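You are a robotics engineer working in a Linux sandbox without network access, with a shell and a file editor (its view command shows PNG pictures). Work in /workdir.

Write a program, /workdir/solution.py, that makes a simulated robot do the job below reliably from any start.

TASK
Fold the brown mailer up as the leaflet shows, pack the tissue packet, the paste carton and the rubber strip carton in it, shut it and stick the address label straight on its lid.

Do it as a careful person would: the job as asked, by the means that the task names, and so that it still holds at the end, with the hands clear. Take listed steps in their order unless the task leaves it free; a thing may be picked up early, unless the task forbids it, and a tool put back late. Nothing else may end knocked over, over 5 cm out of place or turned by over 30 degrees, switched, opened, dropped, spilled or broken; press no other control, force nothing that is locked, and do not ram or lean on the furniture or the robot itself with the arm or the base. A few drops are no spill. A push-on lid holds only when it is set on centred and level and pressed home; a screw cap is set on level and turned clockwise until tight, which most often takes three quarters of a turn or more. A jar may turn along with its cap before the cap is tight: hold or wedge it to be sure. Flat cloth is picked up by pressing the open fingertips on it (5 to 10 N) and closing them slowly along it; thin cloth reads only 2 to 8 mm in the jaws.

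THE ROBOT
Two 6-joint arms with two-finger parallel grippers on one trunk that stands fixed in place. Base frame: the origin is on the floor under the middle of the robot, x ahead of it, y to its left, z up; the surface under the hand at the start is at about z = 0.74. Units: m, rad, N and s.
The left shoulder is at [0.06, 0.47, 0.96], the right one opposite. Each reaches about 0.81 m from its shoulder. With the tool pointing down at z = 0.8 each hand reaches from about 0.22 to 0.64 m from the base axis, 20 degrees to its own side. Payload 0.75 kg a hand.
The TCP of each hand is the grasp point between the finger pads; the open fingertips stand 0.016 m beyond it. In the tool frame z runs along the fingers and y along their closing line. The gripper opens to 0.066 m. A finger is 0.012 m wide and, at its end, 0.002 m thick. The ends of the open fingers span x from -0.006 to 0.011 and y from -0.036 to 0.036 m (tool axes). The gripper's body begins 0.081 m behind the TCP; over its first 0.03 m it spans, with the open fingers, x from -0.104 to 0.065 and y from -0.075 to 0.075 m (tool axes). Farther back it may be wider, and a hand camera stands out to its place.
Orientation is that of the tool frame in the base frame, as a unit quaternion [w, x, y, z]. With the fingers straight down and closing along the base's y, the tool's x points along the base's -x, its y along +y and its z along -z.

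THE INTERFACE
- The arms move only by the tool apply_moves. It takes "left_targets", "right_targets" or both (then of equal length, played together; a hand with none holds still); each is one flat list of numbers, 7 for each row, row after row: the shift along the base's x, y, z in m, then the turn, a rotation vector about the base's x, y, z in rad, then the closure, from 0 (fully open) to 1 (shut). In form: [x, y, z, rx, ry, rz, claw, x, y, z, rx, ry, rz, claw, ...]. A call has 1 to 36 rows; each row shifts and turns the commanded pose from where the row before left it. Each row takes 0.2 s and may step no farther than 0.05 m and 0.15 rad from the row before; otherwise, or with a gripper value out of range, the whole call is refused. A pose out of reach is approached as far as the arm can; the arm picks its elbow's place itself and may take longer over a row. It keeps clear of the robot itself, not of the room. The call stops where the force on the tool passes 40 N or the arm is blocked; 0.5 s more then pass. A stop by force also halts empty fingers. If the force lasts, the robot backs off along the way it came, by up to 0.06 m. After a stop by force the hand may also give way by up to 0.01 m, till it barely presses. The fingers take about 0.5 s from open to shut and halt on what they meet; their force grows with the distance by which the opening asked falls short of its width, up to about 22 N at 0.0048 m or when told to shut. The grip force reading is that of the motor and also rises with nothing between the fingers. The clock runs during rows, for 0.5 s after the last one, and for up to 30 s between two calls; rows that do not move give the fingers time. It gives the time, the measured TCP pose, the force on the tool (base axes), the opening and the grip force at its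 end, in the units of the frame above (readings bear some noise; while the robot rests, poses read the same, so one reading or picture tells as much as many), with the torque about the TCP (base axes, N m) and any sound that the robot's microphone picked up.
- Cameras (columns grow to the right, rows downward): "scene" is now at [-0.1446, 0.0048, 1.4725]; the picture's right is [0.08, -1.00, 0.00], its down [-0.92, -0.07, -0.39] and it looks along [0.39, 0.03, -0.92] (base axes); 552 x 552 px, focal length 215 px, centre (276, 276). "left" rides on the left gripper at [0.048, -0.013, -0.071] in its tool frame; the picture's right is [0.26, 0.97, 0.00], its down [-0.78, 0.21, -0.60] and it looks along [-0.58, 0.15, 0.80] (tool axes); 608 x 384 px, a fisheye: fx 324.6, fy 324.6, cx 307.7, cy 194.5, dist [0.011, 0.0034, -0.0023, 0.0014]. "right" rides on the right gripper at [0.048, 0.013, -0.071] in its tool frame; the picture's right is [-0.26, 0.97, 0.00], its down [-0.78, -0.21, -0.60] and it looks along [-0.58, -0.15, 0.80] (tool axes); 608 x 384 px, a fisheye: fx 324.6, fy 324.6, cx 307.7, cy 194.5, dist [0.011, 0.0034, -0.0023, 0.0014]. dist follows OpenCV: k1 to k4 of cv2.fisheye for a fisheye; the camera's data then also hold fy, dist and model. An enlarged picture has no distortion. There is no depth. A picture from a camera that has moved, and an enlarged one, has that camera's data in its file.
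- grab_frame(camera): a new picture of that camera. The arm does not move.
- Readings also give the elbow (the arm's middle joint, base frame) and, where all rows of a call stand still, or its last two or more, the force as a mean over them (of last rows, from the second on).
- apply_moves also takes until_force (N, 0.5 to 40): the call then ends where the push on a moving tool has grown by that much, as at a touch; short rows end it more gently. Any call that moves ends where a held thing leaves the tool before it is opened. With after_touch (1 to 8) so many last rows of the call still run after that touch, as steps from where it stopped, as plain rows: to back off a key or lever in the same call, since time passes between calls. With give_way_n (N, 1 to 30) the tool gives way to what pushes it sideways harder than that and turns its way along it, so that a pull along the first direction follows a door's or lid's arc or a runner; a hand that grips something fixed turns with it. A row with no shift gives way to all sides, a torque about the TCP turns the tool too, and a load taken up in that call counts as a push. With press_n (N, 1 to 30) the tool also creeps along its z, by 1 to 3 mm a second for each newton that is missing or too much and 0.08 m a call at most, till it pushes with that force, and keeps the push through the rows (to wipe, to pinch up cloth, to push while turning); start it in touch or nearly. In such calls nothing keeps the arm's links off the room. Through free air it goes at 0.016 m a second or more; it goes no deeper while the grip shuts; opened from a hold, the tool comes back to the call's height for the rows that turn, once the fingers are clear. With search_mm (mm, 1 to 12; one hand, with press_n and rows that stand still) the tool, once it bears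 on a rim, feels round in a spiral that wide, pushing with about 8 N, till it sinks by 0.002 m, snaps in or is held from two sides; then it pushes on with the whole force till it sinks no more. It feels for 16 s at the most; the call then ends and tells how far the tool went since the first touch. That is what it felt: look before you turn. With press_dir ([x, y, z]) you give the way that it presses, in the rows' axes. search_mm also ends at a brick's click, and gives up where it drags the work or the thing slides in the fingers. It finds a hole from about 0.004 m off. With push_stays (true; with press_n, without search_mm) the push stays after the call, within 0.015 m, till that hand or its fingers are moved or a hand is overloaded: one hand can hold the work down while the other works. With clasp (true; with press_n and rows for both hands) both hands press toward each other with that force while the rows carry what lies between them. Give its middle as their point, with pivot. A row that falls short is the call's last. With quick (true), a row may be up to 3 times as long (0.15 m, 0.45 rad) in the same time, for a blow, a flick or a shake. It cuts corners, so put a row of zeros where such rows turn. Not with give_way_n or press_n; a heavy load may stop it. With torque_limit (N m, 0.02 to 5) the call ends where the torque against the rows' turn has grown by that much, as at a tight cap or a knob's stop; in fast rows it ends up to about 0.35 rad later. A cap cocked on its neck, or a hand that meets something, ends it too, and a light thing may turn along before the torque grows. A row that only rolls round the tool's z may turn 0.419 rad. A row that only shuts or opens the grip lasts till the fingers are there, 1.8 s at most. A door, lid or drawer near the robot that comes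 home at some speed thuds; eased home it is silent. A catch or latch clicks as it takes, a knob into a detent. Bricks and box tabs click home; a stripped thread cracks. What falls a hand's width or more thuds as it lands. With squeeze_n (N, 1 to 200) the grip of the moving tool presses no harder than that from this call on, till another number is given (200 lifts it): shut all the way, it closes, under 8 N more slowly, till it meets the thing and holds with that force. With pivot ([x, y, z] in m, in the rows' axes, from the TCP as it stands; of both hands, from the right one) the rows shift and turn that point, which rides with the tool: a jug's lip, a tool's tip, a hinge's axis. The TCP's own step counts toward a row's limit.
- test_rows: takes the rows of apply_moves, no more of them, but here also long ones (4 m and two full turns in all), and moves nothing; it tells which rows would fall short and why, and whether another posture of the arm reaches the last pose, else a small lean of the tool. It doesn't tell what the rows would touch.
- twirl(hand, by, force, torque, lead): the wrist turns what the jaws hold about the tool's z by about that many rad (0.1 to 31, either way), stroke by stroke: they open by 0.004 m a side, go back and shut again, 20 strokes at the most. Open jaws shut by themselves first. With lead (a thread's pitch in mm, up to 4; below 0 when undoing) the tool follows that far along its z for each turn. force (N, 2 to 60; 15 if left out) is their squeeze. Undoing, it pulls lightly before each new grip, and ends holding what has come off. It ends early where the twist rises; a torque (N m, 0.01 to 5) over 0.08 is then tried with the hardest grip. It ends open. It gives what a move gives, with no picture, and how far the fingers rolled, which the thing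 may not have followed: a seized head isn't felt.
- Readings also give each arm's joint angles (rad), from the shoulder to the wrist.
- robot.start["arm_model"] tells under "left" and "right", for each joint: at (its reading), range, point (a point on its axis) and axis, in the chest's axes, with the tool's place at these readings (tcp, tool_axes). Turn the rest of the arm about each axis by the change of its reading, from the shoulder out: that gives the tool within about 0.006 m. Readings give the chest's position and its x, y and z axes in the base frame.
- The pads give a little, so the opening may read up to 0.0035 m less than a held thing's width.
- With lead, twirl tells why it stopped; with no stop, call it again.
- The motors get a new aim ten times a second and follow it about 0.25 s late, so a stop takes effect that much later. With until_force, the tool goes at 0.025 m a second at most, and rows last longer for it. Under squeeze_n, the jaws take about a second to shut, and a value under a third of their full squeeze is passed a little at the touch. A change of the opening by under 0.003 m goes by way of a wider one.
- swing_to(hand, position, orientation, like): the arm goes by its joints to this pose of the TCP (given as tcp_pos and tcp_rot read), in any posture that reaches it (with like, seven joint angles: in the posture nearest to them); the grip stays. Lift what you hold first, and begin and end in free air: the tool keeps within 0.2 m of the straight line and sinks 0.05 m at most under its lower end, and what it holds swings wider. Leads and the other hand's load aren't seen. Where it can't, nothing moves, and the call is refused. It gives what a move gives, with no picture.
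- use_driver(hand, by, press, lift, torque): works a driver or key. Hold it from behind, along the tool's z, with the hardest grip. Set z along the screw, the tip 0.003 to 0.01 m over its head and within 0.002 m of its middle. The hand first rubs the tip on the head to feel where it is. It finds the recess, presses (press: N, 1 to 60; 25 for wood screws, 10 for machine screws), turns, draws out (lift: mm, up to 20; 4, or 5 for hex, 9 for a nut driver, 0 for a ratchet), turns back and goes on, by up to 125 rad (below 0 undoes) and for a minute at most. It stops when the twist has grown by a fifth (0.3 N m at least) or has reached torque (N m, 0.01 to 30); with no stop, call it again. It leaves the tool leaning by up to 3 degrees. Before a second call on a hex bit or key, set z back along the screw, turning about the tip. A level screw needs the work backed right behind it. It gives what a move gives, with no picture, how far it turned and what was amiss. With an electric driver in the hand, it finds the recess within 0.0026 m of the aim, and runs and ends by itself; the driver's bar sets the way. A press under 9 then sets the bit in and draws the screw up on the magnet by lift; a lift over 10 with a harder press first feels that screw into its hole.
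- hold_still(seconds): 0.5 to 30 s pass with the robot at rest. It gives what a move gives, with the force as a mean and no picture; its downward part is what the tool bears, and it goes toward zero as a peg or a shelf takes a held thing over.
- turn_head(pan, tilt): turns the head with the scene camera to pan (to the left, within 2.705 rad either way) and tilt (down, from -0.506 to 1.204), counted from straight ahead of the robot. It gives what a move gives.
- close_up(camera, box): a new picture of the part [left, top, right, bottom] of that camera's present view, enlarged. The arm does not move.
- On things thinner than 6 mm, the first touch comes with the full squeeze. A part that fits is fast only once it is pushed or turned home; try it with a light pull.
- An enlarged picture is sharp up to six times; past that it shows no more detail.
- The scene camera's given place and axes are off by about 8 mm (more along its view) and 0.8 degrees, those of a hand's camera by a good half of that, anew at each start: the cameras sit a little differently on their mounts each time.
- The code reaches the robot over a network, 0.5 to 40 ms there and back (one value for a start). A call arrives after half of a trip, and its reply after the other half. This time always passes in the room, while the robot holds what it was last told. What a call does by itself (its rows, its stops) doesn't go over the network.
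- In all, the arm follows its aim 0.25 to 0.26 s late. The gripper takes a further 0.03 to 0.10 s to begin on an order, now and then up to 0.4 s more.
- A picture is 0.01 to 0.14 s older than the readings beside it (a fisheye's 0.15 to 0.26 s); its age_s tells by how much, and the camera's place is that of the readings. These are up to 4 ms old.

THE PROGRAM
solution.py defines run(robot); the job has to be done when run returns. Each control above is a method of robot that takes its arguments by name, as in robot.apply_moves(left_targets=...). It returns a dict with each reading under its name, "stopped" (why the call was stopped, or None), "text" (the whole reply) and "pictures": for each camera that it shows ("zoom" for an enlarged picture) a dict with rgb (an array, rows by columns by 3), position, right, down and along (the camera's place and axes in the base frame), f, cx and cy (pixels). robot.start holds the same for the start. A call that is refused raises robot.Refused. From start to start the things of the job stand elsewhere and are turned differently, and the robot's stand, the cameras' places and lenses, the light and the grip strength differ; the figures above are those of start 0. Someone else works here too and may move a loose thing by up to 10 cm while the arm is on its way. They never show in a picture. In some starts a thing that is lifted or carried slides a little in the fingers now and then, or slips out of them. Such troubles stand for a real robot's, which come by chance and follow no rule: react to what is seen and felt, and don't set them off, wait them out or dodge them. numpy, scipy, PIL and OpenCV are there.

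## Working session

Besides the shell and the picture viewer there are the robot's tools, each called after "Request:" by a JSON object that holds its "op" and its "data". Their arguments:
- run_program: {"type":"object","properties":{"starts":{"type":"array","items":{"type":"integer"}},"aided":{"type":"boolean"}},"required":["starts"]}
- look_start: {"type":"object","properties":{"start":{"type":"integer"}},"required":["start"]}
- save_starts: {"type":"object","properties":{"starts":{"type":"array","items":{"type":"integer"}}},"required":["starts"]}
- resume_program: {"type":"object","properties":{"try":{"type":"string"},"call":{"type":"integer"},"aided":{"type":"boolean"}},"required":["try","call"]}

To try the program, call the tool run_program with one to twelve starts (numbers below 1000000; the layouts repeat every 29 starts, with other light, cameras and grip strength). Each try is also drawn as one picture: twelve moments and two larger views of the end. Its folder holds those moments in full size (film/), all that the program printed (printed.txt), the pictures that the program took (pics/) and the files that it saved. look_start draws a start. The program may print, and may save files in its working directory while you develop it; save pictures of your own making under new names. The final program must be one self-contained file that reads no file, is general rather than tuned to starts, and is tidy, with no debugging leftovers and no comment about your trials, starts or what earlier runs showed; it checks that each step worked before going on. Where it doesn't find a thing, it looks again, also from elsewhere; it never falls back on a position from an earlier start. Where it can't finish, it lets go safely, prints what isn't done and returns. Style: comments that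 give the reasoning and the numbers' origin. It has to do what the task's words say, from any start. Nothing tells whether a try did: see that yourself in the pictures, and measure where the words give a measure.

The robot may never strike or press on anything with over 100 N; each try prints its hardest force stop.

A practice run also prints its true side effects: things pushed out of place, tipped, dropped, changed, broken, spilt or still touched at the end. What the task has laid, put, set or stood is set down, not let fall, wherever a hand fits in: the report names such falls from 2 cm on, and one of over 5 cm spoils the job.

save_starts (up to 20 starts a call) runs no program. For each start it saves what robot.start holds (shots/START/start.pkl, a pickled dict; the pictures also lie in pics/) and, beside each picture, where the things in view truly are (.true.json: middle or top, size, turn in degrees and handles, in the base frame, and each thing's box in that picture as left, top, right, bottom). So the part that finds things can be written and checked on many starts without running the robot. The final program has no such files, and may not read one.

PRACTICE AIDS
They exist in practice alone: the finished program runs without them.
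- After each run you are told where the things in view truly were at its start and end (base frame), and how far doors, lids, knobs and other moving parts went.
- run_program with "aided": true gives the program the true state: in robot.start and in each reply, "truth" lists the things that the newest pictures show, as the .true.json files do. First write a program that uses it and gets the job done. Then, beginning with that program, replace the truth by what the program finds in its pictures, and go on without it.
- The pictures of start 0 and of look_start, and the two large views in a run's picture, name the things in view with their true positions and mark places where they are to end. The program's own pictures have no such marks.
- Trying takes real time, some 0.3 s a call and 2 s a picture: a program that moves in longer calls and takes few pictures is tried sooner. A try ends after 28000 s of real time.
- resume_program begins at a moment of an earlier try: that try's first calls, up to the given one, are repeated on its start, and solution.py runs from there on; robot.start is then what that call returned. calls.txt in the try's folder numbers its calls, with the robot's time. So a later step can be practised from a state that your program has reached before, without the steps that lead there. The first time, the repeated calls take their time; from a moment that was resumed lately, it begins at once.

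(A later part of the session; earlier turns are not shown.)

```bash
cd /workdir; cat > /tmp/sheet.py <<'E'
import glob, os
from PIL import Image, ImageDraw
runs = sorted(glob.glob('runs/099_start*'))
W = 400
sheet = Image.new('RGB', (W*4, W*3))
for i, r in enumerate(runs):
    pics = sorted(glob.glob(r + '/pics/*.png'), key=lambda p: int(os.path.basename(p).split('_')[0]))
    last_left = max(k for k, p in enumerate(pics) if p.endswith('_left.png'))
    p = pics[last_left + 1]
    im = Image.open(p).convert('RGB'); im.thumbnail((W, W))
    ImageDraw.Draw(im).text((4, 4), r.split('_')[-1] + ' ' + os.path.basename(p), fill=(255, 255, 0))
    sheet.paste(im, ((i % 4)*W, (i//4)*W))
sheet.save('/tmp/packed_099.png')
E
python /tmp/sheet.py; sed -n 50,135p src/h_pack.py; sed -n 60,75p runs/099_start76/calls.txt
```

```text
        return poses(choice), size[1 - choice[0][3]] * MM

    def move_thing(self, name, places):
        hand = self.left
        for _ in range(4):
            (view, grip, over, down), width = self.plan_move(name, places)
            self.go(self.travel(hand, *view, OPENING), within=0.003)
            # It may have been moved meanwhile; if only a little, the hand can go on from here.
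            was = self.goods[name]
            self.spot(name)
            at = self.goods[name]
            if np.linalg.norm(at.origin - was.origin) < 0.012 and abs(wrap(at.yaw - was.yaw)) < 0.15:
                break
        else:
            raise Failed(f"the {name} doesn't stay in one place")
        tip, axes = at(was.local(grip[0])), at.axes @ was.axes.T @ grip[1]
        gap = min(OPENING, width + 0.01 + np.clip(self.room_for_fingers(name, axes, width + 0.01), 0, 7) * 2 * MM)
        self.go(Path(hand).to(tip + EZ * 0.02, axes, gap))
        self.go(Path(hand).to(tip, speed=0.05), within=0.0015)
        self.play(Path(hand).to(gap=width - 0.002, steps=5).to(gap=width - 0.008).to(gap=GRIP_GAP, steps=2)
                  .by(EZ * 0.02, speed=0.05), free=True)
        self.carried = name
        balls = [[*(TIP + axes.T @ at.axes @ [x * MM, 0, 0]), 0.016] for x in np.linspace(-0.4, 0.4, 5) * GOODS[name][0]]
        try:
            # The pads' give makes the opening read up to 3.5 mm less than the thing's width.
            if not width - 0.006 < hand.width < width + 0.004:
                raise Blocked(f"the {name} isn't square in the fingers")
            self.go(self.travel(hand, *over, carries=balls), within=0.0015)
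            self.check_grip(name)
            self.go(Path(hand).to(*down, speed=0.05), within=0.002)
        except Failed:
            self.check_grip(name)
            hand.let_be()
            # Just short of its place it has come to rest on a neighbour, and may stay, for the mailer
            # is high enough for two. From anywhere else it goes back to where it came from.
            short = np.linalg.norm(hand.goal - down[0])
            if short > 0.018:
                self.play(Path(hand).to(over[0] if short < 0.06 else hand.goal + EZ * 0.01, speed=0.06))
                self.play(self.travel(hand, tip + EZ * 0.03, axes, carries=balls).to(tip + EZ * MM, speed=0.04))
                raise
        self.carried = None
        self.play(Path(hand).to(gap=width + 0.004, steps=2).wait(4).to(over[0], speed=0.07), free=True)

    def check_grip(self, name):
        if self.left.width < GRIP_GAP + 0.002:
            raise Blocked(f"the {name} isn't in the fingers")

    def in_the_way(self, goods):
        return [name for name, at in goods.items() if self.blank.local(footprint(name, at))[:, 1].min() < CLEAR_Y]

    def set_aside(self):
        """Move a thing that lies where the flaps and hands must go to a free part of the mat."""
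        name, spots = self.in_the_way(self.goods)[0], []
        for x in range(-80, 231, 15):
            for y in range(280, 411, 15):
                for yaw in (0, np.pi / 2):
                    to = Frame(*self.blank(x, y, 0)[:2], self.blank.yaw + yaw)
                    edge = footprint(name, to)
                    low, high = self.blank.local(edge).min(0), self.blank.local(edge).max(0)
                    if low[0] > -100 and high[0] < 245 and low[1] > CLEAR_Y + 8 and high[1] < 425 and to.origin[0] > 0.3:
                        room = min([32] + [apart(other, frame, edge).min() for other, frame in self.goods.items() if other != name])
                        spots.append((np.linalg.norm(to.origin - self.goods[name].origin) - room * 0.03, to))
        spots.sort(key=lambda spot: spot[0])
        self.move_thing(name, [(to, np.eye(3), 0, lengthwise) for _, to in spots[:12:3] for lengthwise in (False, True)[:1 + (GOODS[name][0] < 55)]])

    def pack_next(self):
        if self.set_right():
            return
        name = min(self.goods, key=list(PLACES).index)
        B, (place, lengthwise, toward) = self.box, PLACES[name]
        tilt = B.axes @ Rx(rad(-8 * lengthwise)) @ Ry(rad(-toward)) @ B.axes.T
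        # Any lower, the fingers' thick parts would meet the walls; the things sink the last 13 mm.
        self.move_thing(name, [(Frame(*B(*place, 0)[:2], B.yaw + np.pi / 2), tilt, 21 + 6 * lengthwise, lengthwise)])
60 82.1 s apply_moves
61 82.1 s grab_frame
62 84.0 s apply_moves
63 85.4 s apply_moves
64 86.7 s apply_moves
65 88.0 s apply_moves
66 89.7 s apply_moves
67 91.1 s apply_moves
68 92.4 s apply_moves
69 93.7 s apply_moves
70 97.5 s apply_moves
71 99.8 s apply_moves
72 101.9 s apply_moves
73 105.3 s apply_moves
74 108.6 s apply_moves
75 108.6 s close_up
```

View /tmp/packed_099.png

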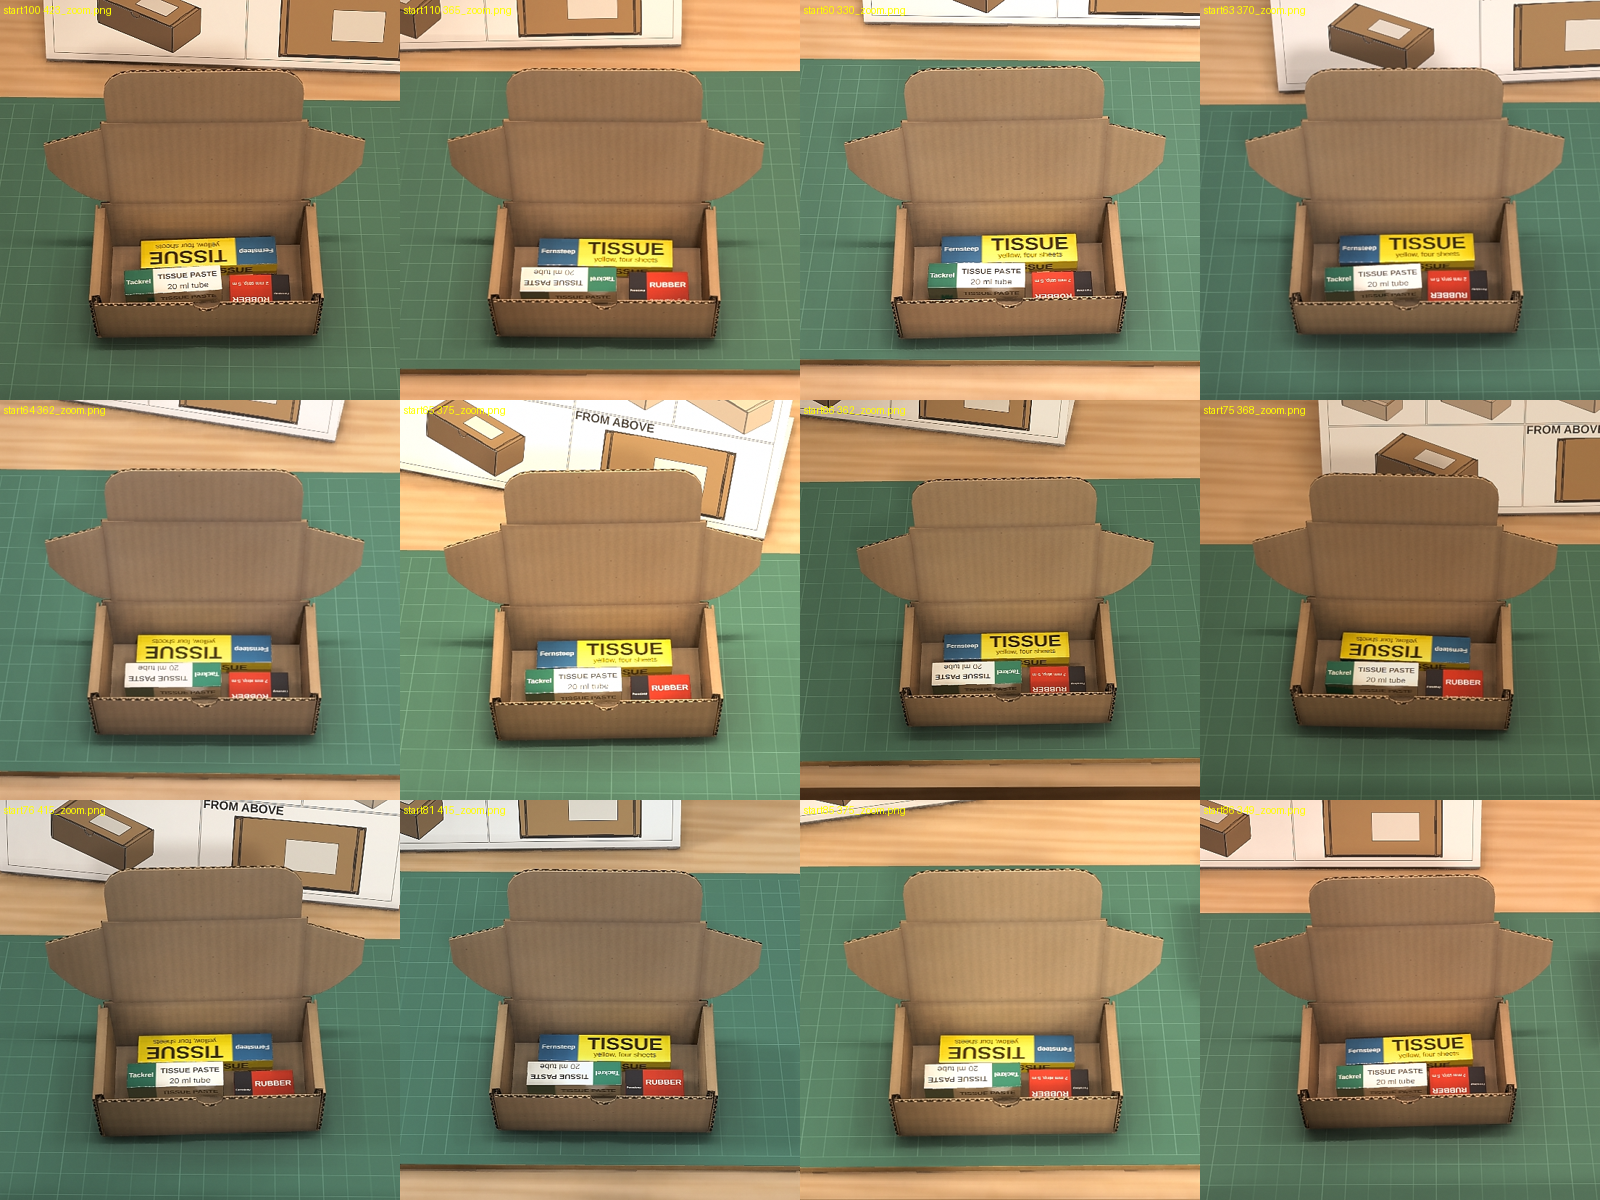

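```bash
cd /workdir; cat > /tmp/sheet2.py <<'E'
import glob, os
from PIL import Image, ImageDraw
runs = sorted(glob.glob('runs/099_start*'))
W = 360
sheet = Image.new('RGB', (W*4, W*4))
tiles = []
for r in runs:
    pics = sorted(glob.glob(r + '/pics/*.png'), key=lambda p: int(os.path.basename(p).split('_')[0]))
    tiles.append(pics[-1])
P = 'runs/099_start76/pics/'
tiles += [P + '072_left.png', P + '090_zoom.png', P + '094_zoom.png', P + '099_left.png']
for i, p in enumerate(tiles):
    im = Image.open(p).convert('RGB'); im.thumbnail((W, W))
    ImageDraw.Draw(im).text((4, 4), p.split('/')[1].split('_')[-1] + ' ' + os.path.basename(p), fill=(255, 255, 0))
    sheet.paste(im, ((i % 4)*W, (i//4)*W))
sheet.save('/tmp/end_099.png')
E
python /tmp/sheet2.py; cp solution.py dev/final_099.py
```

```text
(no output)
```

View /tmp/end_099.png

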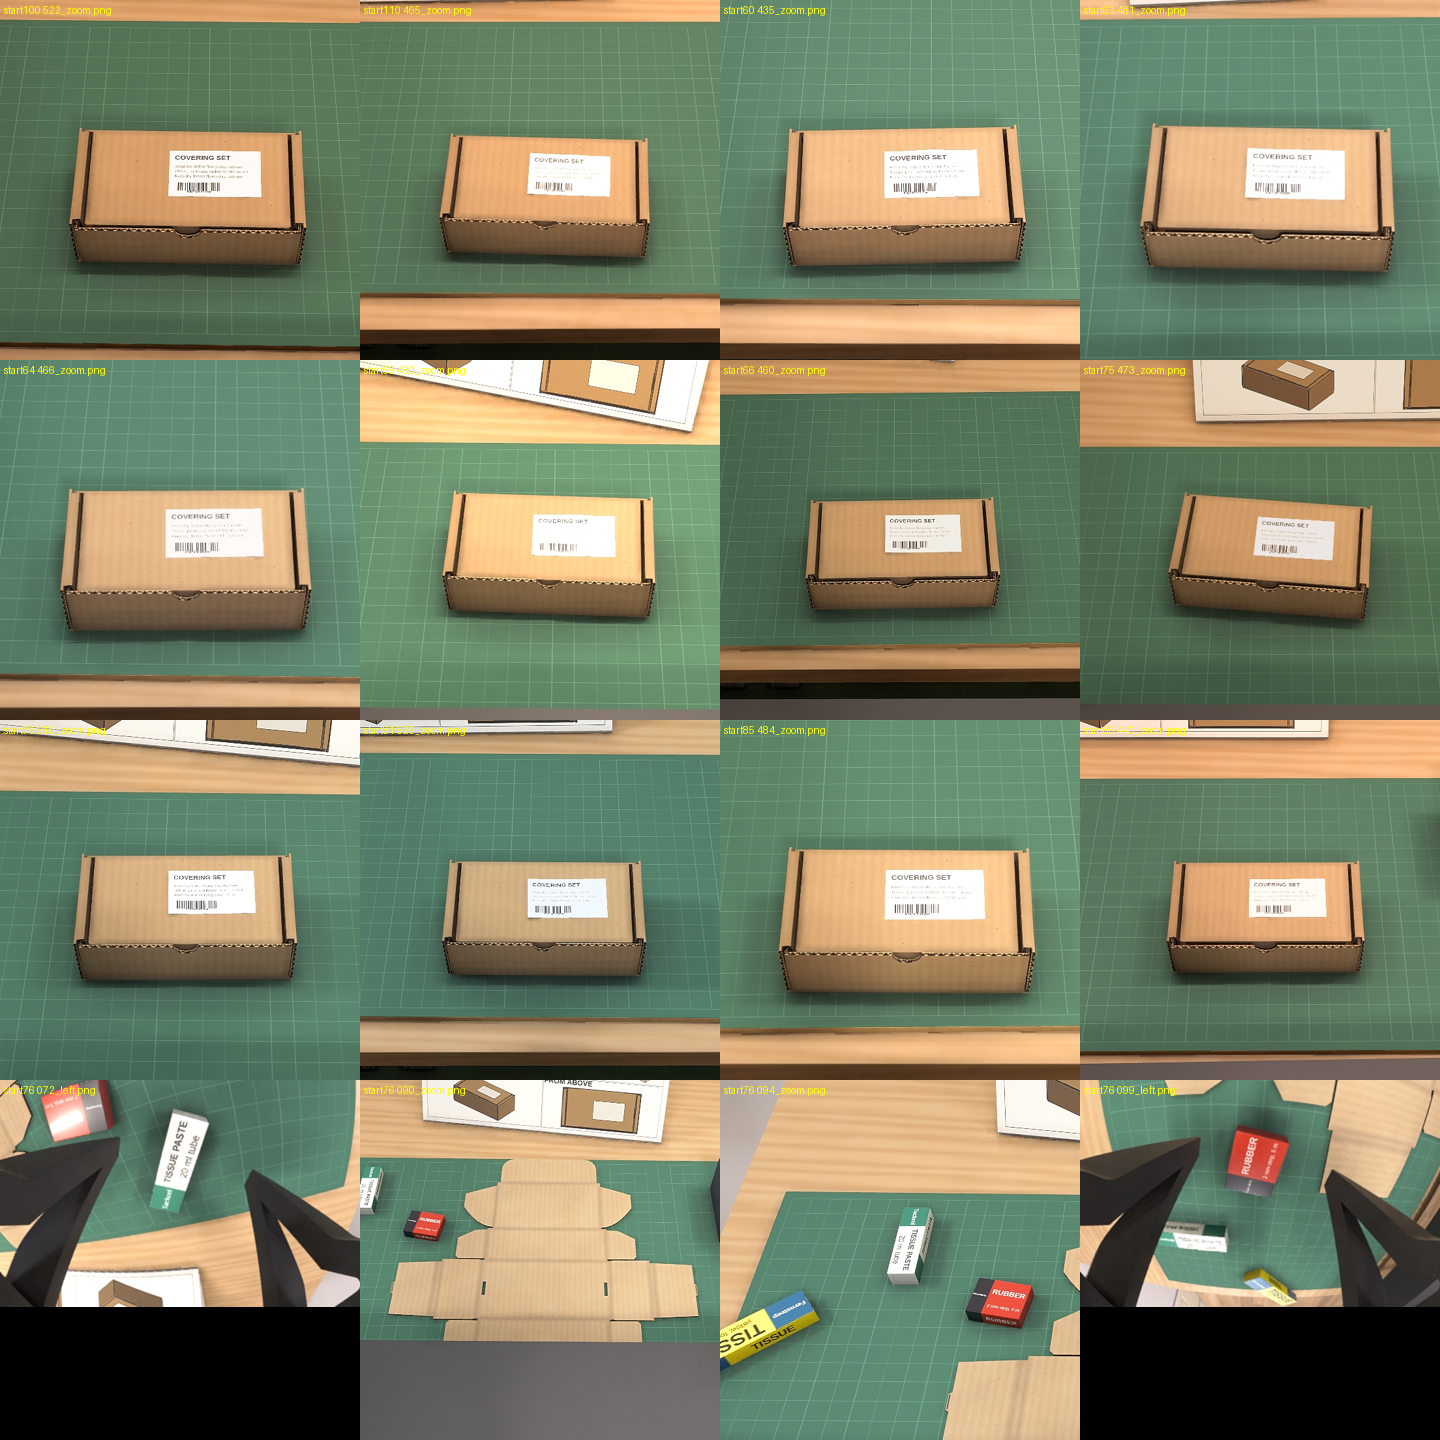

